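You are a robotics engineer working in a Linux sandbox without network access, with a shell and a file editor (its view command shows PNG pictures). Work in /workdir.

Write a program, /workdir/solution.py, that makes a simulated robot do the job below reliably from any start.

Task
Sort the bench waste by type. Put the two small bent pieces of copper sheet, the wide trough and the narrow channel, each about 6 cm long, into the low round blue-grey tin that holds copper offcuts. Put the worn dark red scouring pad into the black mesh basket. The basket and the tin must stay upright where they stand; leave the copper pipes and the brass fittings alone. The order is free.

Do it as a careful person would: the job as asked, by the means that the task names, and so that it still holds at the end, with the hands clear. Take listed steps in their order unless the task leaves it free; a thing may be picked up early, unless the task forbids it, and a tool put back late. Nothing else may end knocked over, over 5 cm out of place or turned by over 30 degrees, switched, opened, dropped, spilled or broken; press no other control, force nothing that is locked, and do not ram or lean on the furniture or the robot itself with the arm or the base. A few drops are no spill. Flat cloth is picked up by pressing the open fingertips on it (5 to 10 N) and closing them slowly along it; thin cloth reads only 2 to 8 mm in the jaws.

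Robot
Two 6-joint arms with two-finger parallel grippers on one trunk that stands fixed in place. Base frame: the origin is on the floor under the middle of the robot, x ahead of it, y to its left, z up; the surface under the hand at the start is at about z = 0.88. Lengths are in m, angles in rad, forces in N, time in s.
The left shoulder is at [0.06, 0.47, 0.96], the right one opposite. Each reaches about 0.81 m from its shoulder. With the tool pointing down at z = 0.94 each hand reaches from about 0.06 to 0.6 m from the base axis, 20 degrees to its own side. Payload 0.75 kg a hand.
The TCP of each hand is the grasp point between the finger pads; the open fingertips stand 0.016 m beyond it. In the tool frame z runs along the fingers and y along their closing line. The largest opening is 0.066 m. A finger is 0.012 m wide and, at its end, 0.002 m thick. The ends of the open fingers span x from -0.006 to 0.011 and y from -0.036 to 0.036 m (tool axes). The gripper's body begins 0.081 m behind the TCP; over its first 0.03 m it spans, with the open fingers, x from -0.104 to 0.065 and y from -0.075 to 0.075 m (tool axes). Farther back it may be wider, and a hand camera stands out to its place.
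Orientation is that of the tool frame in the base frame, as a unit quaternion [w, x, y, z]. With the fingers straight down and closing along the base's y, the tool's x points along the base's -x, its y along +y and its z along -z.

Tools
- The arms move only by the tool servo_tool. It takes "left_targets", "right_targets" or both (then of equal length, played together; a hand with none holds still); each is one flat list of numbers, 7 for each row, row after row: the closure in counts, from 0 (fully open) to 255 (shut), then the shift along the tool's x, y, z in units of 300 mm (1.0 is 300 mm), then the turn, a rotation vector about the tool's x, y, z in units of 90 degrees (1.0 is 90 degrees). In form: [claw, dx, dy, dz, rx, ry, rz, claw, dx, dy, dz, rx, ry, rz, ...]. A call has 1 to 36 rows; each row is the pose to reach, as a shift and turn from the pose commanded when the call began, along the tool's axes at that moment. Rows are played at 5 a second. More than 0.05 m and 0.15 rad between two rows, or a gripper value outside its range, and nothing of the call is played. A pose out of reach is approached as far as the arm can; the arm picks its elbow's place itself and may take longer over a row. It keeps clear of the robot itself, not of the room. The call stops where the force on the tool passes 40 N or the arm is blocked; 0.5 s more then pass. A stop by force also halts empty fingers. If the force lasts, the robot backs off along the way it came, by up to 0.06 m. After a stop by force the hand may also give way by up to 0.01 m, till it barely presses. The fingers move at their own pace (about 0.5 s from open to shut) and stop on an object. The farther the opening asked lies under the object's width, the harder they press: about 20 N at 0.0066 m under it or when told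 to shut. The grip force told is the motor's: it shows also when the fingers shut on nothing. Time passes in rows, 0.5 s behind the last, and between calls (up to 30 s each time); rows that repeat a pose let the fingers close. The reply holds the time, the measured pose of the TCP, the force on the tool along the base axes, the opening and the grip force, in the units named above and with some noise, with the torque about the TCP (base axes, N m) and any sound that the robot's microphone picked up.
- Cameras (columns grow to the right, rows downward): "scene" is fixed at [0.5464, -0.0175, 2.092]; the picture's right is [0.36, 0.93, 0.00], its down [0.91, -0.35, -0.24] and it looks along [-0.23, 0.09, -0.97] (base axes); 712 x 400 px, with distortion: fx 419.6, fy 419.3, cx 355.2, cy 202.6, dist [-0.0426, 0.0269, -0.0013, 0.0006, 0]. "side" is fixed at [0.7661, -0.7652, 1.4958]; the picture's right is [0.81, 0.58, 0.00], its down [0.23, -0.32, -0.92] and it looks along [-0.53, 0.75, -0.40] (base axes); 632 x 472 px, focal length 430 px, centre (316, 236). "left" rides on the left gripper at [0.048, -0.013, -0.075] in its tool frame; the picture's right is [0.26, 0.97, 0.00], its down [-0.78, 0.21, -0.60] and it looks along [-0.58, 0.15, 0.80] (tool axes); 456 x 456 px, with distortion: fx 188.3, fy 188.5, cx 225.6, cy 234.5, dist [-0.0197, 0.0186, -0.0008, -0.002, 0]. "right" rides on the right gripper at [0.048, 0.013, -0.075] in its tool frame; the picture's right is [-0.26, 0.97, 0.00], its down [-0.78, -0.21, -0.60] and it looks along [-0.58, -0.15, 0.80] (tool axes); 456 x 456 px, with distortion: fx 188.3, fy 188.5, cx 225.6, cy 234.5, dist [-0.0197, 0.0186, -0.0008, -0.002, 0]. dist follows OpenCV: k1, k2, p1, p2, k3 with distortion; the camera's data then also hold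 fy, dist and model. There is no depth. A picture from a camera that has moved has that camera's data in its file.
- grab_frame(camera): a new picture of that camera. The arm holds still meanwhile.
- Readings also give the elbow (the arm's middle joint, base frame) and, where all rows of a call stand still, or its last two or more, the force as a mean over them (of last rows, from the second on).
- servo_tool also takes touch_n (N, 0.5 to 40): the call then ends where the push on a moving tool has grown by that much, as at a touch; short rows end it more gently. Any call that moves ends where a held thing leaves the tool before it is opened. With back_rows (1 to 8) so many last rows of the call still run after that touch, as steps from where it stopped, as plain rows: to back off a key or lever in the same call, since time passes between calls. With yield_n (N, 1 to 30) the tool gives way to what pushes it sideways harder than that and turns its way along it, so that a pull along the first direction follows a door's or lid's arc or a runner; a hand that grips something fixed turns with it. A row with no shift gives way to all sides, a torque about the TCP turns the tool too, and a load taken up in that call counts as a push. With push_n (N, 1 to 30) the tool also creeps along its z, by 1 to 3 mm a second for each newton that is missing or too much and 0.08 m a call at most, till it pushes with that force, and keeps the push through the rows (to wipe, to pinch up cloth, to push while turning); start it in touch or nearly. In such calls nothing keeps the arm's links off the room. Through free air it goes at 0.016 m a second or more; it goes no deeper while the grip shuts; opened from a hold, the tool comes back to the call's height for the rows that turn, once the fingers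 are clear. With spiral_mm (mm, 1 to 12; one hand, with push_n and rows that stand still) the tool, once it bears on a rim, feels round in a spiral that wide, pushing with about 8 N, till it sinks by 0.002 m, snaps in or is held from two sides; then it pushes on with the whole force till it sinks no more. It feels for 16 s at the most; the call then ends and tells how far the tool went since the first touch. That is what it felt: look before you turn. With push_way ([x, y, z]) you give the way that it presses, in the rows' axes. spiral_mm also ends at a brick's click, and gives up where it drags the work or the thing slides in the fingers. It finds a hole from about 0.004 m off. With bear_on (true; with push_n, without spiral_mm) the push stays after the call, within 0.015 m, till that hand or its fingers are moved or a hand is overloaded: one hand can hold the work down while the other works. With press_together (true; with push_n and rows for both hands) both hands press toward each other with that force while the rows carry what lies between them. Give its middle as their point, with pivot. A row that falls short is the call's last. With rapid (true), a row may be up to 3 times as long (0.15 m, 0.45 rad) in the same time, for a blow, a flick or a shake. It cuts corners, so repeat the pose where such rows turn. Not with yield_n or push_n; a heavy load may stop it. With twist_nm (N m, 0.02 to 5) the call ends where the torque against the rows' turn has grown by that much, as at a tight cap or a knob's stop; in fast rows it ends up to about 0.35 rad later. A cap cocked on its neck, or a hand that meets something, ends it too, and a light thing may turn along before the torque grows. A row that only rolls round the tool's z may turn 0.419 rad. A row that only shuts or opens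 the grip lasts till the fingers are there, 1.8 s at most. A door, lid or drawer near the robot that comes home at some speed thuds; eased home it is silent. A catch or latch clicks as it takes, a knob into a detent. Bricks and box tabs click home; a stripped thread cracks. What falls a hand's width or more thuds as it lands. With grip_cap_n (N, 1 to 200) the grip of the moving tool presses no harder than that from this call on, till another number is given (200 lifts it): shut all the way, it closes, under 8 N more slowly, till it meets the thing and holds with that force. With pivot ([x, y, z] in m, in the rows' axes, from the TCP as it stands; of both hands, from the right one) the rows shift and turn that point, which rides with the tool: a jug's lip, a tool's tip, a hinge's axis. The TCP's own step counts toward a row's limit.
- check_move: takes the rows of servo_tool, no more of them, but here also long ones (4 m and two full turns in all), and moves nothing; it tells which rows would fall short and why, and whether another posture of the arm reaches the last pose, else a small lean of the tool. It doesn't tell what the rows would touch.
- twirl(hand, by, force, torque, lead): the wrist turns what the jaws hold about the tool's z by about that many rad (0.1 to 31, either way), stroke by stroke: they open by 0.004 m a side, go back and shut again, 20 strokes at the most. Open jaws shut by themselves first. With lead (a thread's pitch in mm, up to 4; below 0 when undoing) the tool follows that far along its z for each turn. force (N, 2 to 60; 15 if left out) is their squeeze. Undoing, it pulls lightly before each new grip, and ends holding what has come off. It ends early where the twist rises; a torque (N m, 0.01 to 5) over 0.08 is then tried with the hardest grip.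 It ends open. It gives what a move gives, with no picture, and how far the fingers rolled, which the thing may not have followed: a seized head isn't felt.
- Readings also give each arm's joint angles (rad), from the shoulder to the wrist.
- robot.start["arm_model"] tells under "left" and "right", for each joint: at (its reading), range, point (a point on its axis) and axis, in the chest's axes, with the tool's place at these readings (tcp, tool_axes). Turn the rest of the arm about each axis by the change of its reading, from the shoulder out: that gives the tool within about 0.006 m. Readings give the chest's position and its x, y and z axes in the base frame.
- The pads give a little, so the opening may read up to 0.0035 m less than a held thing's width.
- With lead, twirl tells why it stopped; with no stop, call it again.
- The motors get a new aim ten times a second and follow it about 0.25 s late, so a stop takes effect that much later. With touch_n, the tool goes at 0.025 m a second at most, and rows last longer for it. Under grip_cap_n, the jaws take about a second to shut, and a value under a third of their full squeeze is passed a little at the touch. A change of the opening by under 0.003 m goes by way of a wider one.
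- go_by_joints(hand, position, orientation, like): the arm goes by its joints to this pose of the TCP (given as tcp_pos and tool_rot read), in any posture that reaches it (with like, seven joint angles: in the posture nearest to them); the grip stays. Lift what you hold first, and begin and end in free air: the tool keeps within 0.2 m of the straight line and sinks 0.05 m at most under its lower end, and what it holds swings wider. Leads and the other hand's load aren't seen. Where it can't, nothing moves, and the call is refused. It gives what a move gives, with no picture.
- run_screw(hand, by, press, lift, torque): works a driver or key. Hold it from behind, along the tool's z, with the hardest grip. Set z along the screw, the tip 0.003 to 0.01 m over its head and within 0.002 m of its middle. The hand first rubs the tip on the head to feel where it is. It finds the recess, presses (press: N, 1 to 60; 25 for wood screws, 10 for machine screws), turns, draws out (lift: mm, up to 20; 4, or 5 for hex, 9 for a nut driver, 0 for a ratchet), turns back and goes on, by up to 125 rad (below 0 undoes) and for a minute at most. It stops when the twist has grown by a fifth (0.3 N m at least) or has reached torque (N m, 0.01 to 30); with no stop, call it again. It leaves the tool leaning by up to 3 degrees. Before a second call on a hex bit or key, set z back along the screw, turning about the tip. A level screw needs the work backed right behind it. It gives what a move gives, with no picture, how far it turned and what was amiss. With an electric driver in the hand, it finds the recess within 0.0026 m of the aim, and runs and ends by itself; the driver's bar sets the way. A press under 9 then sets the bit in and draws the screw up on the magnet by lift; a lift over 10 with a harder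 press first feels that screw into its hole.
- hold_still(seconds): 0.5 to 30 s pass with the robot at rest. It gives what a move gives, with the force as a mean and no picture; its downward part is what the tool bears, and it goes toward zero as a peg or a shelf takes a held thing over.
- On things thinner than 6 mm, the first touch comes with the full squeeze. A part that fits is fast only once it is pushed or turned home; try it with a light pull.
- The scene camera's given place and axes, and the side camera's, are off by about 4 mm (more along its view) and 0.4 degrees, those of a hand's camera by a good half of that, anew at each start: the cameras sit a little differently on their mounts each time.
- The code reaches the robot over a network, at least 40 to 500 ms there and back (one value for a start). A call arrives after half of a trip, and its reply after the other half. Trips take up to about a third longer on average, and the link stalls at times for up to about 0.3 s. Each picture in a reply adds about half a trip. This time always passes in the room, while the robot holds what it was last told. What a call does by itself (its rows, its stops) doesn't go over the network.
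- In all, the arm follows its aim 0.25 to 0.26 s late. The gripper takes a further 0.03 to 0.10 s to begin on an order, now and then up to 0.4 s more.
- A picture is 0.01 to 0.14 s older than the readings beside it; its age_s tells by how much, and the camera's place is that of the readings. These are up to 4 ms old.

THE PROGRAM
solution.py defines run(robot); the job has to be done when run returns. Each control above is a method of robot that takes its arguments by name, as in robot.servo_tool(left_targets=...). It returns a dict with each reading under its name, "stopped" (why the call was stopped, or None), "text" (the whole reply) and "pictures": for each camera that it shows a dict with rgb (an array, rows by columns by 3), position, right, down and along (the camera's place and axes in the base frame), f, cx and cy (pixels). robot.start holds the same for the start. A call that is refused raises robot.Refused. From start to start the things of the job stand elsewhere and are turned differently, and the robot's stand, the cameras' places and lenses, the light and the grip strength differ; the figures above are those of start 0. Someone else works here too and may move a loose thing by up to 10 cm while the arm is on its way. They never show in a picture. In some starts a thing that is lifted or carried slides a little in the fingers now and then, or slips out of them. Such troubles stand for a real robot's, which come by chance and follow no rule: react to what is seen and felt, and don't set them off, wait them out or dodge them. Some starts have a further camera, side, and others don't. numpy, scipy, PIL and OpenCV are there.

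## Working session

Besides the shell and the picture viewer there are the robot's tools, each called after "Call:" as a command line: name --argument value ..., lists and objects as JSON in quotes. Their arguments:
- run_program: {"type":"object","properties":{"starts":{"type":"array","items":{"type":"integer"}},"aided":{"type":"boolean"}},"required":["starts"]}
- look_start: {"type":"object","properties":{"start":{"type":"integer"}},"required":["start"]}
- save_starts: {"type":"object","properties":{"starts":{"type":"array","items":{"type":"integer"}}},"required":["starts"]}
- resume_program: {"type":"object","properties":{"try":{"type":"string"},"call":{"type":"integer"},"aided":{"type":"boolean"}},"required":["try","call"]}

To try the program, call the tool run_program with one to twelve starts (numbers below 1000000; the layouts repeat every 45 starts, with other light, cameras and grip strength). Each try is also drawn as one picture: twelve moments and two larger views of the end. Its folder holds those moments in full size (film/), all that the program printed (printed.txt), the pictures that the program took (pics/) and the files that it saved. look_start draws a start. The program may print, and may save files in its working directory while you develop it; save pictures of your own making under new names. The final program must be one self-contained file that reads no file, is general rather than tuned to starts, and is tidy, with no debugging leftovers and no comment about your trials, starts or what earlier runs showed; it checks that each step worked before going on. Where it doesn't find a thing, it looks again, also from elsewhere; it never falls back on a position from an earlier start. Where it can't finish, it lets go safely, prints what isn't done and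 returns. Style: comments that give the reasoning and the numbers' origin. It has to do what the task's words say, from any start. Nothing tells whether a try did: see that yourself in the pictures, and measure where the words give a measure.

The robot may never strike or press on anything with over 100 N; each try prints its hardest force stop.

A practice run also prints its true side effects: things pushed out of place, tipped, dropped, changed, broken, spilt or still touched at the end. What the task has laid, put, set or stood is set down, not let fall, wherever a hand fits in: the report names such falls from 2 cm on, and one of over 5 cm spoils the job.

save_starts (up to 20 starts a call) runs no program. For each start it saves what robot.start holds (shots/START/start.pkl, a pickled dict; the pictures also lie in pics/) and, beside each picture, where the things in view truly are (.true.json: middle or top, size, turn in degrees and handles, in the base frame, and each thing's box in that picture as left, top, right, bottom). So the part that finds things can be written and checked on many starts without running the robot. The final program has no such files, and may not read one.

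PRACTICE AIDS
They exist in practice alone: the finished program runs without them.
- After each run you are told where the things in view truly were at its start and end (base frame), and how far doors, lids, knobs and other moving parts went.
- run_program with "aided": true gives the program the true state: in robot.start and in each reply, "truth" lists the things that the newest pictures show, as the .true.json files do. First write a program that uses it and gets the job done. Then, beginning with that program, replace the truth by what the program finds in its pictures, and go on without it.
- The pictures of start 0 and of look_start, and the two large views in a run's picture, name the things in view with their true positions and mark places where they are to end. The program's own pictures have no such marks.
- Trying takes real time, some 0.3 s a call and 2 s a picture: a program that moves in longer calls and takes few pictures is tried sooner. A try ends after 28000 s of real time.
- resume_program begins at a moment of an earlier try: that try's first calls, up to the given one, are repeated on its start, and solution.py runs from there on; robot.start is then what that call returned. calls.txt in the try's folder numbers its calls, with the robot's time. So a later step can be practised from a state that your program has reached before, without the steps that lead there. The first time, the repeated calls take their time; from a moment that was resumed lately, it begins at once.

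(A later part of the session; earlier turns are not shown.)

```bash
cd /workdir; ls; ls dev dev/src; wc -l dev/src/*; ls runs | tail -30
```

```text
__pycache__
dev
pics
runs
shots
solution.py
start0
view
dev:
__pycache__
arm0.py
arm1.py
at.py
bk.py
bk2.py
bk3.py
body.py
build.sh
cc.py
cg.py
col.py
crop.py
cs.py
dv.py
dz.py
ed.py
exp
fin.py
gs.py
hv.py
ih.py
ih2.py
kin.py
lg.sh
main.py
main_old.py
mc.py
mont.py
nudge.py
ortho.py
padv.py
pg.py
pp2.py
rel.py
rt.py
sel.py
sets.py
src
t1.py
t2.py
t3.py
t47.py
tab.py
tinchg.py
tinchg2.py
tp.py
tv.py
tv2.py
tv3.py
vs.py
x_regrip.py
x_slow.py

dev/src:
a_head.py
b_vision.py
c_body.py
d_room.py
e_plan.py
f_arm.py
g_job.py
z_debug.py
   65 dev/src/a_head.py
  254 dev/src/b_vision.py
  122 dev/src/c_body.py
  138 dev/src/d_room.py
  187 dev/src/e_plan.py
  161 dev/src/f_arm.py
  359 dev/src/g_job.py
   84 dev/src/z_debug.py
 1370 total
038_start108
038_start109
038_start113
038_start118
038_start120
038_start121
038_start122
038_start123
038_start92
039_start100
039_start56
039_start90
039_start91
039_start93
039_start95
039_start96
039_start97
039_start98
039_start99
047_start96
048_start164
048_start192
048_start230
048_start232
048_start250
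048_start254
048_start255
048_start91
048_start96
048_start97
```

```bash
cd /workdir/dev/src; cat a_head.py c_body.py d_room.py
```

```text
"""Sort the bench waste: both bent copper pieces into the tin, the scouring pad into the basket.

The job is a loop: survey the bench from above with the arms out of the way, move one thing a
step toward its place, survey again. So a thing that slipped or was moved is simply found anew.
Only the right arm reaches into the tin and only the left into the basket; a thing which that
arm cannot grip where it lies is first slid over the bench under the fingertips.
Lengths are in m and angles in rad, in the base frame unless said otherwise.
"""
from copy import copy
from dataclasses import dataclass, replace

import cv2
import numpy as np
from scipy.spatial.transform import Rotation

UP = np.array([0.0, 0.0, 1.0])
BENCH = 0.88
RANDOM = np.random.default_rng(0)

# Measured sizes of the things: length, width and height.
SIZES = {"pad": (0.104, 0.072, 0.012), "trough": (0.056, 0.027, 0.010),
         "channel": (0.056, 0.015, 0.008)}
PIECES = ["trough", "channel"]
TIN_RADIUS, TIN_TOP = 0.042, BENCH + 0.045
OFFCUT_TOP = BENCH + 0.011
BASKET_FOOT, BASKET_RIM, BASKET_TOP = 0.105, 0.126, BENCH + 0.29
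MOVED = 0.028  # two views of a thing that differ by more show that it has been moved
CLUTTER_HEIGHT = 0.035  # the valves, the tallest things within reach besides tin and basket


class Setback(Exception):
    """A step did not work; the bench is surveyed again."""


@dataclass
class Thing:
    name: str
    centre: np.ndarray  # on the bench's surface
    angle: float        # of its long side
    score: float = 1.0  # how well it matched in the picture, 1 at best

    def beyond(self, points):
        """How far points lie outside its outline."""
        sides = (points - self.centre) @ level(self.angle + np.array([0, np.pi / 2])).T
        return (abs(sides) - np.array(SIZES[self.name][:2]) / 2).max(-1)


def ramp(value, low, high):
    return np.clip((value - low) / (high - low), 0.0, 1.0)


def level(angle):
    """Level unit vectors at these headings."""
    return np.stack([np.cos(angle), np.sin(angle), np.zeros_like(angle)], -1)


def apart(a, b):
    """Level distance."""
    return np.hypot(a[..., 0] - b[..., 0], a[..., 1] - b[..., 1])


def combinations(*choices):
    return [grid.ravel() for grid in np.meshgrid(*choices, indexing="ij")]


# ------------------------------------------------------------------------- the arms' geometry
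# From robot.start["arm_model"]. Joint angles q: waist, shoulder, elbow, forearm roll, wrist
# pitch, wrist roll. All functions take whole arrays of postures.

SHOULDERS = {"left": np.array([0.06, 0.47, 0.96]), "right": np.array([0.06, -0.47, 0.96])}
UPPER_ARM, FOREARM, HAND = 0.30585, 0.3, 0.19974  # the last from the wrist to the TCP
UPPER_ARM_BEND = 0.19595
JOINT_LOW = np.array([-3.05, -1.82, 0.035, -3.05, 0.1, -3.05])  # wrist pitch 0 is singular
JOINT_HIGH = np.array([3.05, 1.22, 3.1, 3.05, 2.2, 3.05])
WRIST_TO_TOOL = np.array([[0.0, 0, 1], [0, 1, 0], [-1, 0, 0]])
TIP = np.array([0.0025, 0.0, 0.016])  # the middle between the fingertips, in tool axes
FULL_GAP = 0.066


def turn(axis, angle):
    """Rotation matrices about x, y or z (axis 0, 1, 2)."""
    i, j = (axis + 1) % 3, (axis + 2) % 3
    matrix = np.zeros(np.shape(angle) + (3, 3))
    matrix[..., axis, axis] = 1
    matrix[..., i, i] = matrix[..., j, j] = np.cos(angle)
    matrix[..., j, i], matrix[..., i, j] = np.sin(angle), -np.sin(angle)
    return matrix


def tool_axes(heading, tilt):
    """Fingers leaning from straight down toward the heading, closing on a level line across it."""
    return turn(2, heading) @ turn(1, -np.asarray(tilt)) @ np.diag([-1.0, 1.0, -1.0])


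def bearing(hand, point):
    return np.arctan2(point[..., 1] - SHOULDERS[hand][1], point[..., 0] - SHOULDERS[hand][0])


def links(hand, q):
    """Elbow, wrist and TCP, and the axes of the forearm and of the tool."""
    waist = turn(2, q[..., 0])
    elbow = SHOULDERS[hand] + UPPER_ARM * (waist @ turn(1, q[..., 1] + UPPER_ARM_BEND))[..., 2]
    forearm = waist @ turn(1, q[..., 1] + q[..., 2] - np.pi / 2)
    wrist = elbow + FOREARM * forearm[..., 0]
    tool = forearm @ turn(0, q[..., 3]) @ turn(1, q[..., 4]) @ turn(0, q[..., 5]) @ WRIST_TO_TOOL
    return elbow, wrist, wrist + HAND * tool[..., 2], forearm, tool


def tool_pose(hand, q):
    _, _, tcp, _, tool = links(hand, q)
    return tcp, tool


def tip_at(hand, q):
    tcp, tool = tool_pose(hand, q)
    return tcp + tool @ TIP


def posture(hand, tip, tool):
    """The elbow-up joint angles that put the fingertips there; NaN where out of reach."""
    x, y, z = np.moveaxis(tip - tool @ (TIP + HAND * UP) - SHOULDERS[hand], -1, 0)
    span = np.sqrt(x * x + y * y + z * z)
    with np.errstate(invalid="ignore"):
        rise = np.arccos((UPPER_ARM ** 2 + span ** 2 - FOREARM ** 2) / (2 * UPPER_ARM * span))
        bend = np.arccos((span ** 2 - UPPER_ARM ** 2 - FOREARM ** 2) / (2 * UPPER_ARM * FOREARM))
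    waist = np.arctan2(y, x)
    lean = np.pi / 2 - np.arcsin(z / span) - rise
    forearm = turn(2, waist) @ turn(1, lean + bend - np.pi / 2)
    w = np.swapaxes(forearm, -1, -2) @ tool @ WRIST_TO_TOOL.T
    return np.stack([waist, lean - UPPER_ARM_BEND, bend + UPPER_ARM_BEND,
                     np.arctan2(w[..., 1, 0], -w[..., 2, 0]),
                     np.arccos(np.clip(w[..., 0, 0], -1, 1)),
                     np.arctan2(w[..., 0, 1], w[..., 0, 2])], -1)


def effort(q, other):
    """The distance between postures, each joint weighted by how far it swings the arm."""
    return np.linalg.norm((q - other) * [1.0, 1.0, 0.7, 0.3, 0.4, 0.2], axis=-1)


def raised(hand, q, height):
    """The posture lifted by the shoulder alone.

    The other joints then rest in their friction, so the hand comes down where it went up.
    """
    return q - np.eye(6)[1] * height / apart(tool_pose(hand, q)[0], SHOULDERS[hand])


def overlooking(hand, q, height):
    """The posture raised for a look at where its fingertips were.

    Leaning by over 25 degrees, the hand's camera would look past that place, so the hand first
    rights itself about the wrist.
    """
    _, wrist, _, _, tool = links(hand, q)
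    excess = max(np.arccos(-tool[2, 2]) - np.radians(25), 0) * (tool[2, 0] < 0)
    righted = tool @ turn(1, excess)
    tip = wrist + righted @ (TIP + HAND * UP)
    return raised(hand, posture(hand, tip, righted), height + (tip_at(hand, q) - tip)[2])


def parked(hand, outward=0.45):
    """Leaning back with the fingertips over the basket's height, out of the camera's way."""
    return np.array([outward if hand == "left" else -outward, -0.6, 1.6, 0.0, 1.55, 0.0])


# The arm as balls (x, y, z, radius), close enough together that the rim cannot pass between.
FOREARM_BALLS = np.array([(x, y, 0, 0.024) for x in (0, 0.04) for y in (-0.023, 0.023)]
                         + [(x, 0, 0, 0.016) for x in (0.08, 0.11, 0.14, 0.17)]
                         + [(x, 0, 0, 0.026) for x in (0.2, 0.225, 0.25, 0.275, 0.3)])
GRIPPER_BALLS = np.array(
    [(0, 0, z, 0.032) for z in (-0.18, -0.155, -0.13)]
    + [(x, y, z, 0) for x in (-0.025, 0.025) for y in (-0.075, -0.05, 0.05, 0.075)
       for z in (-0.081, -0.111)]                                            # the fingers' rail
    + [(x, y, z, 0) for x in (-0.104, -0.08, -0.055) for y in (-0.021, 0.021)
       for z in (-0.09, -0.115, -0.14)]                                      # the bracket
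    + [(x, y, z, 0) for x, z in ((0.065, -0.081), (0.045, -0.07)) for y in (-0.026, 0.026)])
# Each finger is a pyramid that widens by 0.3 (x, both ways) and 0.4 (outward) of its height.
FINGER_BALLS = np.array([(TIP[0] + x, side * y, TIP[2] - h, 0) for h in (0, 0.015, 0.035, 0.06)
                         for x, y in ((-0.006 - 0.3 * h, 1e-4), (0.006 + 0.3 * h, 1e-4),
                                      (0, 0.002 + 0.4 * h)) for side in (-1, 1)])
# Bunched in the jaws, the pad sticks out up to 0.07 m, most of it away from the camera.
PAD_BALLS = np.array(
    [(x, side * y, TIP[2] + z, 0.006) for side in (-1, 1)
     for x, y, z in ((-0.055, 0.01, 0.045), (-0.015, 0.04, 0.065), (0.045, 0.035, 0))])


# -------------------------------------------------------------------------------- planning
# Every choice is the cheapest of many candidates. Costs are 0 when easy and 1 at the limit.

def tight(clearance, least, ample):
    return np.maximum((ample - clearance) / (ample - least), 0) ** 3


class Room:
    """What the arms must keep clear of, from one overhead picture."""

    def __init__(self, picture, tried):
        self.tried = tried  # postures in which a hand has come down before
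        self.basket = self.tin = None
        self.things = []
        self.picture = picture
        self.camera = np.asarray(picture["position"])
        self.view = whole_bench(picture, BENCH + 0.006)
        self.inland = self.margin(self.view.bench_top())  # the distance from the bench's edge
        self.free = self.inland                           # and from clutter as well
        self.heights = np.zeros_like(self.inland)
        self.corner = self.view.points[0, 0]

    def margin(self, region):
        return cv2.distanceTransform(np.uint8(region), cv2.DIST_L2, 5) * self.view.step

    def as_seen(self, thing, seen):
        """The room where a hand has it, given one thing as seen from overhead and from that hand.

        The two views differ by up to 0.02 m, for the thing's neighbours just as for the thing.
        """
        room, shift = copy(self), seen.centre - thing.centre
        if np.linalg.norm(shift) < MOVED:
            room.basket, room.tin, room.corner = shift + [self.basket, self.tin, self.corner]
        return room

    def tin_differs(self, earlier):
        """Whether something has come into the tin since that earlier survey.

        A piece changes the brightness of 6 cm2 or more by a tenth; the grain stays under that.
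        """
        change = self.view.blur(np.log((self.view.light + 8) / (earlier.view.light + 8)), 0.002)
        inside = change[apart(self.view.points, self.tin) < TIN_RADIUS] - np.median(change)
        return (abs(inside) > 0.1).sum() * self.view.step ** 2 > 0.0002

    def focus(self, target):
        """Maps the height of whatever else lies on the bench, 6 mm wider than it is seen."""
        points = self.view.points
        clutter = (self.view.foreign > 0.6) & (self.inland > 0.01)
        clutter &= apart(points, self.tin) > TIN_RADIUS + 0.02
        for share in np.linspace(0, 1, 7):  # the basket leans away from the camera in the map
            height = share * (BASKET_TOP - BENCH)
            scale = (self.camera[2] - BENCH) / (self.camera[2] - BENCH - height)
            radius = BASKET_FOOT + share * (BASKET_RIM - BASKET_FOOT) + 0.015
            middle = self.camera + scale * (self.basket - self.camera)
            clutter &= apart(points, middle) > scale * radius
        clutter = cv2.morphologyEx(np.uint8(clutter), cv2.MORPH_OPEN, np.ones((2, 2)))
        heights = CLUTTER_HEIGHT * clutter
        for thing in self.things:
            heights[thing.beyond(points) < 0.01] = 0
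        self.free = np.minimum(self.inland, self.margin(heights == 0))
        for thing in self.things:
            if thing is not target:
                heights[thing.beyond(points) < 0] = SIZES[thing.name][2]
        self.heights = cv2.dilate(heights, cv2.getStructuringElement(cv2.MORPH_ELLIPSE, (5, 5)))

    def at(self, chart, points):
        cell = np.rint((points[..., :2] - self.corner[:2]) / self.view.step).astype(int)
        return chart[np.clip(cell[..., 0], 0, chart.shape[0] - 1),
                     np.clip(cell[..., 1], 0, chart.shape[1] - 1)]

    def staleness(self, q):
        """A thing that is still where a hand came down calls for another way of coming down."""
        return sum(0.15 * np.exp(-(np.nan_to_num(effort(q, old)) / 0.12) ** 2)
                   for old in self.tried)

    def strain(self, hand, q, gap, airborne=False, load=None, in_basket=False):
        """The cost of postures: nearness to things, to the joints' ends and to full stretch."""
        cost = np.full(q.shape[:-1], np.inf)
        valid = ((q > JOINT_LOW) & (q < JOINT_HIGH)).all(-1)
        gap, q = np.broadcast_to(gap, cost.shape)[valid], q[valid]
        elbow, wrist, tcp, forearm, tool = links(hand, q)
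        shoulder = SHOULDERS[hand]

        def placed(balls, origin, axes):
            return origin[:, None] + balls[:, :3] @ np.swapaxes(axes, 1, 2)

        fingers = placed(FINGER_BALLS, tcp, tool) + (
            np.sign(FINGER_BALLS[:, 1:2]) * (tool[:, None, :, 1] * gap[:, None, None] / 2))
        upper_arm = shoulder + np.array([[0.6], [0.75], [0.9]]) * (elbow - shoulder)[:, None]
        parts = [(placed(GRIPPER_BALLS, tcp, tool), GRIPPER_BALLS[:, 3]),
                 (placed(FOREARM_BALLS, elbow, forearm), FOREARM_BALLS[:, 3]),
                 (upper_arm, [0.035] * 3), (fingers, FINGER_BALLS[:, 3])]
        if load == "pad":  # it may also swing down in the grip
            parts += [(placed(PAD_BALLS, tcp, tool), PAD_BALLS[:, 3]),
                      (tcp[:, None] - 0.1 * UP, [0])]
        points = np.concatenate([part for part, _ in parts], 1).astype(np.float32)
        radii = np.concatenate([part for _, part in parts]).astype(np.float32)
        z = points[..., 2]

        wall = apart(points, self.basket) - (
            BASKET_FOOT + (BASKET_RIM - BASKET_FOOT) * ramp(z, BENCH, BASKET_TOP))
        if in_basket:
            wall = abs(wall)
        wall, above = wall - 0.004, z - BASKET_TOP  # the rim's tube is 8 mm thick
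        basket = outside_corner(wall, above) - radii
        if not in_basket:  # a brush low down cannot tip it, so there a gap of 0 is the limit
            basket += np.maximum(0.05 - basket, 0) * 0.24 * (1 - ramp(z, BENCH + 0.05, BENCH + 0.2))
        tin = outside_corner(apart(points, self.tin) - TIN_RADIUS, z - TIN_TOP) - radii
        underside = z - radii - BENCH
        heights = self.at(self.heights, points)
        # The hand may truly lean 0.1 rad from its reading, which is 0.01 m at its body; the
        # wrist is 0.015 m off. Near full stretch (0.606 m) friction reads as a stopping force.
        # A far reach can only miss, so it does not rule a posture out as soon as the rest.
        reach = (tight(underside[:, :len(GRIPPER_BALLS)].min(1), 0.008, 0.025)
                 + tight(-np.linalg.norm(wrist - shoulder, axis=1), -0.594, -0.54))
        total = (tight(basket.min(1), 0.012, 0.05) + tight(tin.min(1), 0.006, 0.03)
                 + np.minimum(reach, 0.6 + 0.3 * reach)
                 + tight(np.minimum(q - JOINT_LOW, JOINT_HIGH - q).min(1), 0.03, 0.25)
                 # On the waist's axis the wrist would leave the waist's angle undefined.
                 + tight(((wrist - shoulder) * level(q[:, 0])).sum(1), 0.07, 0.13)
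                 + tight(np.linalg.norm(tcp - shoulder, axis=1), 0.15, 0.22)
                 # Clutter's height is a guess and a light touch does no harm: it never forbids.
                 + 0.5 * ramp(np.where(heights > 0, heights - underside, -1).max(1), -0.003, 0.012))
        if airborne:
            total += tight(fingers[..., 2].min(1) - BENCH, 0.01, 0.06)
        if load:  # should it slip, it is to land on the bench, and a piece not among the pipes
            margin = self.inland if load == "pad" else self.free
            total += 0.3 * (1 - ramp(self.at(margin, tcp + 0.04 * tool[..., 2]), 0, 0.1))
        cost[valid] = total
        return cost


def outside_corner(beside, above):
    """Signed distance from an upright cylinder, given those from its wall and its top."""
    return (np.hypot(np.maximum(beside, 0), np.maximum(above, 0))
            + np.minimum(np.maximum(beside, above), 0))
```

```bash
cd /workdir/dev/src; cat e_plan.py f_arm.py
```

```text
def plan_route(room, hand, start, goal, gap, load):
    """Postures to pass through: straight on if that is free, else two bred by trial and error."""
    def strains(vias):
        ends = np.ones((len(vias), 1, 1))
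        knots = np.concatenate([ends * start, vias, ends * goal], 1)
        share = np.linspace(0, 1, 14)[:, None]
        q = knots[:, :-1, None] * (1 - share) + knots[:, 1:, None] * share
        return (np.minimum(room.strain(hand, q, gap, airborne=True, load=load), 500),
                effort(knots[:, 1:], knots[:, :-1]))

    straight = start + np.array([[1 / 3], [2 / 3]]) * (goal - start)
    strain = strains(straight[None])[0].ravel()
    unavoidable = max(strain[0], strain[-1])
    if strain.max() < unavoidable + 0.05:
        return [goal]
    tucked = np.array([start, goal])
    tucked[:, [1, 2, 4]] = parked(hand)[[1, 2, 4]]
    lifted = np.array([raised(hand, start, 0.25), raised(hand, goal, 0.25)])
    waist_last = np.array([np.append(start[0], goal[1:]), goal])
    best = np.array([straight, tucked, lifted, (tucked + lifted) / 2,
                     waist_last, (waist_last + straight) / 2])
    for spread in (0.4, 0.3, 0.2, 0.15, 0.1, 0.05):
        vias = np.concatenate([best, RANDOM.normal(np.resize(best, (60, 2, 6)), spread)])
        strain, lengths = strains(vias)
        order = np.argsort((lengths * (1 + 6 * strain.mean(2))).sum(1) + 3 * strain.max((1, 2)))
        best = vias[order[:6]]
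    if strain[order[0]].max() > max(unavoidable, 1) + 0.5:
        raise Setback(f"no clear way for the {hand} arm")
    return [*best[0], goal]


@dataclass
class Touch:
    """Where a hand is to come down: to grip a thing, or to slide it along a way."""
    hand: str
    cost: float
    q: np.ndarray
    gap: float
    side: int = 0  # in a grip of the pad, which way along the tool's y the outer finger lies
    way: np.ndarray = None


def carrier(name):
    return "left" if name == "pad" else "right"


def touching(hand, point, heading, tilt):
    """The posture in which the fingers meet that point.

    Leaning, the 12 mm wide fingertips meet things with their lower edge, short of their middle.
    """
    lean = np.sin(tilt)[..., None]
    return posture(hand, point + 0.006 * abs(lean) * UP + 0.01 * lean * level(heading),
                   tool_axes(heading, tilt))


def grips(room, name, centres, angles):
    """Cost, posture, opening and side of the ways to grip a thing, for each of these places."""
    hand, (length, width, _) = carrier(name), SIZES[name]
    if name == "pad":
        # The pad is wider than the jaws, and fingers on top of it only skid. So one finger
        # stands 0.016 m beside an edge and the other on top. They stay 0.022 m from the near end,
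        # so that the rest hangs down to the basket's floor, which the hand cannot reach.
        edge, side, skew, tilt = combinations(np.arange(4), [-1, 1], np.radians([-12, 0, 12]),
                                              np.radians([20, 30, 38, 45, 50]))
        outward = angles[:, None] + edge * np.pi / 2
        forward = outward - side * np.pi / 2
        across, along = np.where(edge % 2, [[width], [length]], [[length], [width]])[..., None] / 2
        beside = (centres[:, None] + (across + 0.016) * level(outward)
                  - (along - 0.022) * level(forward))
        heading, gap = forward + skew, np.full(skew.shape, FULL_GAP)
        inward = -side[:, None] * level(heading + np.pi / 2)
        tips = beside + FULL_GAP / 2 * inward
        cost = 0.1 * (skew / np.radians(12)) ** 2 + 0.3 * abs(np.radians(42) - tilt)
        # The hand ends up by the inner finger, and needs room there too.
        shut = room.strain(hand, touching(hand, beside + 0.06 * inward, heading, tilt), 0.01)
    else:
        # Across its width. Leaning lengthens the reach; a piece met askew turns into the jaws.
        flip, skew, tilt = combinations([0, np.pi], np.radians(np.arange(-40, 41, 10)),
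                                        np.radians([-35, -25, -12, 0, 12, 22, 30, 37, 44, 50]))
        heading = angles[:, None] + flip + skew
        tips = centres[:, None] + np.zeros((len(skew), 1))
        # The two pieces can be taken for each other, so the jaws open for the wider one.
        gap = np.minimum(SIZES["trough"][1] / np.cos(skew) + 0.012 * abs(np.tan(skew)) + 0.024,
                         FULL_GAP)
        cost = 0.5 * abs(skew / np.radians(40)) ** 2.5 + 0.12 * tilt ** 2 + 0.05 * (tilt < 0)
        side, shut = np.zeros(len(skew), int), 0
    q = touching(hand, tips, heading, tilt)
    strain = np.maximum(room.strain(hand, q, gap), shut)
    return cost + strain + tight(room.at(room.inland, tips), 0.005, 0.05), q, gap, side


def choose(room, cost, q, near):
    """The index and cost of the best of these postures to come down in; infinite if none will do.

    With near, the hand is already there: postures close to it are preferred, and the limit is a
    little wider, so that a small correction does not overturn the plan.
    """
    cost = np.where(cost < (1.3 if near is None else 1.6), cost + room.staleness(q), np.inf)
    bias = 0 if near is None else 0.5 * np.nan_to_num(effort(q, near))
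    best = np.unravel_index(np.argmin(cost + bias), cost.shape)
    return best, cost[best]


def plan_grip(room, thing, near=None):
    costs, q, gap, side = grips(room, thing.name, thing.centre[None], np.array([thing.angle]))
    best, cost = choose(room, costs[0], q[0], near)
    return Touch(carrier(thing.name), cost, q[0][best], gap[best], side[best])


def plan_slide(room, thing, hands, near=None):
    """The best way to slide a thing to where its carrier grips it easily.

    Two fingertips on the pad also turn it; a piece under the shut tips keeps its angle.
    """
    length, width, height = SIZES[thing.name]
    pad = thing.name == "pad"
    steps = np.arange(-0.3, 0.301, 0.025)
    dx, dy, twist = combinations(steps, steps, np.radians([-40, -20, 0, 20, 40] if pad else [0]))
    moves = np.stack([dx, dy, 0 * dx], -1)
    share = np.linspace(0, 1, 13)
    centres = thing.centre + moves[:, None] * share[:, None]
    a, b = combinations(np.linspace(-0.5, 0.5, 5) * length, np.linspace(-0.5, 0.5, 3) * width)
    outline = centres[:, :, None] + np.stack([a, b, 0 * a], -1) @ turn(
        2, -thing.angle - twist[:, None] * share)
    blocked = ((room.at(room.heights, outline) > 0) | (room.at(room.inland, outline) == 0)
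               | (apart(outline, room.tin) < TIN_RADIUS + 0.012)
               | (apart(outline, room.basket) < BASKET_FOOT + 0.015)).sum(2)
    cost = (0.2 + 0.6 * np.hypot(dx, dy) + 0.05 * abs(twist)
            + 0.15 * (blocked.max(1) - blocked[:, 0] + blocked[:, -1])
            + 0.15 * (1 - ramp(room.at(room.inland, centres[:, -1]), 0.03, 0.12)))
    free = np.flatnonzero((cost < 0.8) & (np.hypot(dx, dy) > 0.01))
    gripping = grips(room, thing.name, centres[free, -1], thing.angle + twist[free])[0]
    cost = cost[free] + gripping.min(1)
    goals, cost = free[np.argsort(cost)[:120]], np.sort(cost)[:120]

    # Pressed near its leading edge a piece would roll away, so the fingers go 6 mm farther back,
    # and leaning ones up to 12 mm, so that their slanting underside hooks it. At the very end of
    # their reach they lean all the way and make do with less.
    back = -moves[goals, None, None] / np.hypot(dx, dy)[goals, None, None, None]
    swing, kind = combinations(np.radians(np.arange(-75, 76, 25)), np.arange(8))
    tilt, short = np.radians([0, 20, 33, 43, 50, 55, 55, 55])[kind], 0.008 * np.maximum(kind - 5, 0)
    offset = height * UP if pad else (0.006 + 0.008 * np.sin(tilt) - short)[:, None, None] * back
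    gap = 0.035 if pad else 0.003
    best = Touch(hands[0], np.inf, None, gap)
    for hand in hands if len(goals) else []:
        heading = bearing(hand, thing.centre) + swing[:, None] + twist[goals, None, None] * share
        ways = touching(hand, centres[goals, None] + offset, heading, tilt[:, None])
        strain = room.strain(hand, ways[:, :, ::4], gap).max(2)
        smooth = (abs(np.diff(ways, axis=2)) < 0.5).all((2, 3))  # else a joint would wrap round
        totals = np.where(smooth & (strain < 1.3),
                          cost[:, None] + 0.4 * strain + 0.03 * tilt + 5 * short, np.inf)
        choice, total = choose(room, totals, ways[:, :, 0], near)
        if total < best.cost:
            best = Touch(hand, total, ways[choice][0], gap, way=ways[choice])
    return best


def plan_descent(room, hand):
    """Postures from over the basket down into it, as deep as is safe and useful.

    Over the rim the hand can only lean far outward, and it has to right itself while the
    forearm comes down over the rim. For each height, dynamic programming picks the fingertips'
    offset from the middle and their tilt.
    """
    heading = bearing(hand, room.basket)
    offset, tilt = combinations(np.arange(-0.07, 0.051, 0.01), np.radians(np.arange(-20, 76, 5)))
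    heights = np.append(np.arange(BASKET_TOP + 0.13, 1.03, -0.02), np.arange(1.025, 0.97, -0.01))
    tips = room.basket + offset[:, None] * level(heading) + (heights - BENCH)[:, None, None] * UP
    q = posture(hand, tips, tool_axes(heading, tilt))
    strain = room.strain(hand, q, 0.01, load="pad", in_basket=True)
    change = ((offset - offset[:, None]) / 0.025) ** 2 + ((tilt - tilt[:, None]) / 0.2) ** 2
    ways, totals = np.arange(len(tilt))[:, None], strain[0] ** 2
    deepest = None
    for row in range(1, len(heights)):
        onward = totals + np.where(change < 1.5, 0.02 * change, np.inf)
        ways = np.column_stack([ways[onward.argmin(1)], np.arange(len(tilt))])
        totals = onward.min(1) + strain[row] ** 2
        way = np.arange(row + 1), ways[np.argmin(totals + 0.3 * tilt ** 2)]
        # The pad hangs 0.07 m down. Tight places are accepted only to get it well under the rim.
        if heights[row] < BASKET_TOP and strain[way].max() < (1.2 if heights[row] > 1.06 else 0.6):
            deepest = q[way]
    if deepest is None:
        raise Setback("the hand does not fit into the basket")
    return deepest


# ---------------------------------------------------------------------------------- moving

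class Stopped(Setback):
    """The robot ended a move early."""


def reachable(postures):
    if not np.isfinite(postures).all():
        raise Stopped("out of reach")
    return np.array(postures)


def subdivide(hand, knots, step):
    """Postures along the knots, within that step and 0.1 rad of each other at the tool."""
    path = []
    for before, q in zip(reachable(knots), knots[1:]):
        tcp, tool = tool_pose(hand, np.linspace(before, q, 9))
        angles = Rotation.from_matrix(np.swapaxes(tool[:-1], 1, 2) @ tool[1:]).magnitude()
        shifts = np.linalg.norm(np.diff(tcp, axis=0), axis=1)
        size = 8 * max(shifts.max() / step, angles.max() / 0.1)
        path += list(np.linspace(before, q, max(1, int(np.ceil(size))) + 1)[1:])
    return path


class Arm:
    """One arm, steered by its joints with their friction allowed for.

    A joint moves only once its aim leads it by enough to overcome its friction, so every move
    adds that lead in the joint's direction of travel.
    """

    def __init__(self, robot, hand):
        self.robot, self.hand = robot, hand
        self.opening = FULL_GAP
        self.read(robot.start)
        self.aim = self.q.copy()

    def read(self, reply):
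        # The third of the seven readings is a dummy; the left arm's are mirrored.
        mirror = -1 if self.hand == "left" else 1
        angles = np.delete(reply[f"{self.hand}_joint angles"], 2)
        self.q = angles * [mirror, 1, 1, mirror, 1, mirror]
        self.tool = Rotation.from_quat(np.roll(reply[f"{self.hand}_tool_rot"], -1)).as_matrix()
        self.tip = np.array(reply[f"{self.hand}_tcp_pos"]) + self.tool @ TIP
        self.gap = reply[f"{self.hand}_finger_gap"]

    def look(self):
        return self.robot.grab_frame(camera=self.hand)["pictures"][self.hand]

    def leads(self, q):
        """The measured leads for turning down and up; the shoulder's grows with its load."""
        load = np.array([apart(point, SHOULDERS[self.hand]) for point in links(self.hand, q)[:3]])
        return (-np.array([0.003, 0.002 + load @ [0.049, 0.048, 0.02], 0.013, 0.004, 0.011, 0.005]),
                np.array([0.003, 0.002, 0.010, 0.004, 0.004, 0.005]))

    def send(self, aims, openings, press=0):
        """One servo call through these aims of the joints and openings of the jaws."""
        origin, axes = tool_pose(self.hand, self.aim)
        options = {"push_n": press, "push_way": (-UP @ axes).tolist()} if press else {}
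        tcp, tool = tool_pose(self.hand, reachable(aims))
        rows = np.column_stack([np.rint(255 * (1 - np.clip(openings, 0, FULL_GAP) / FULL_GAP)),
                                (tcp - origin) @ axes / 0.3,
                                Rotation.from_matrix(axes.T @ tool).as_rotvec() / (np.pi / 2)])
        options[f"{self.hand}_targets"] = rows.ravel().tolist()
        try:
            reply = self.robot.servo_tool(**options)
        except self.robot.Refused as refusal:
            raise Stopped(f"move refused: {refusal}")
        self.read(reply)
        self.aim, self.opening = np.array(aims[-1]), openings[-1]
        if reply["stopped"] or "out of reach" in reply["text"]:
            self.aim = self.q.copy()  # the robot now holds the place it has got to
            raise Stopped(reply["stopped"] or "out of reach")

    def follow(self, knots, step=0.035, opening=None, press=0):
        """Moves through the postures, bearing down with so many newtons meanwhile."""
        opening = self.opening if opening is None else opening
        start = before = self.q
        lead, aims = self.aim - self.q, [self.aim]
        for q in subdivide(self.hand, [self.q, *knots], step):
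            down, up = self.leads(q)
            # The lead swings over within the first 0.006 rad of a joint's travel.
            share = 1 - np.exp(-abs(q - before) / 0.006)
            lead = lead + share * (np.where(q > before, up, down) - lead)
            aims.append(q + lead)
            before = q
        aims = subdivide(self.hand, aims, 0.042)
        for first in range(0, len(aims), 24):  # 24 rows of 0.1 rad stay short of half a turn
            part = aims[first:first + 24]
            self.send(part, [opening] * len(part), press)
        # Rows are relative, so the aim is reckoned from the readings and no error piles up.
        self.aim = self.q + np.where(abs(self.q - start) > 0.015, lead,
                                     np.clip(self.aim - self.q, down, up))

    def go(self, knots, **how):
        """Follows through free air, where a stop by force is a joint's friction: it goes on."""
        for _ in range(3):
            try:
                return self.follow(knots, **how)
            except Stopped as stop:
                if "force" not in str(stop):
                    raise
            while len(knots) > 1 and effort(self.q, knots[1]) < effort(knots[0], knots[1]):
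                knots = knots[1:]
        self.follow(knots, **how)

    def lift_to(self, height):
        if self.tip[2] < height - 0.015:
            self.go([raised(self.hand, self.q, height - self.tip[2])], step=0.02)

    def land(self, lowest):
        """Dips by 4 mm at a time till the fingertips stall or are down to that height.

        The force reading is too full of friction to tell a light touch. A joint can stick for
        one dip and then jump, so a stall must last for two.
        """
        aims, heights = [self.aim], [self.tip[2]]
        for count in range(int(np.ceil((self.tip[2] - lowest) / 0.004)) + 3):
            if heights[-1] < lowest + 0.002:
                return
            aims.append(raised(self.hand, aims[-1], -0.004))
            self.send(aims[-1:], [self.opening])
            heights.append(self.tip[2])
            if count > 1 and heights[-3] - heights[-1] < 0.0015:
                return self.send([aims[-3]], [self.opening])  # takes the pressure off again

    def ease_up(self, height):
        """Rises by a few millimetres, feeling for the aim at which the shoulder breaks free."""
        goal, aim = self.tip[2] + height, self.aim.copy()
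        aim[1] = self.q[1] + self.leads(self.q)[0][1]
        for shortfall in np.arange(0.008, -0.016, -0.002):
            self.send([raised(self.hand, aim, -shortfall)], [self.opening])
            if self.tip[2] > goal:
                return

    def jaws(self, opening, rows=1):
        """Opens or shuts in so many steps. Shutting on a thing that shifts can stop the call."""
        for _ in range(3):
            try:
                openings = [*np.linspace(self.gap, opening, rows + 1)[1:], opening]
                return self.send([self.aim] * len(openings), openings)
            except Stopped:
                rows = 1
        raise Setback("the jaws do not move")

    def bunch(self, side):
        """Pins the pad with 7 N under one finger while the one on that side sweeps it up.

        The hand shifts by half the jaws' travel, so that the pinning finger stands still.
        """
        openings = np.clip(np.linspace(1.4, -0.15, 20), 0, 1) * FULL_GAP
        tip, tool = tip_at(self.hand, self.aim), tool_pose(self.hand, self.aim)[1]
        closed = FULL_GAP - np.maximum(openings, SIZES["pad"][2])
        tips = tip - side * closed[:, None] / 2 * tool[:, 1]
        try:
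            self.send(posture(self.hand, tips, tool), openings, press=7)
        except Stopped:
            self.jaws(0.0)
        self.aim = self.q.copy()
```

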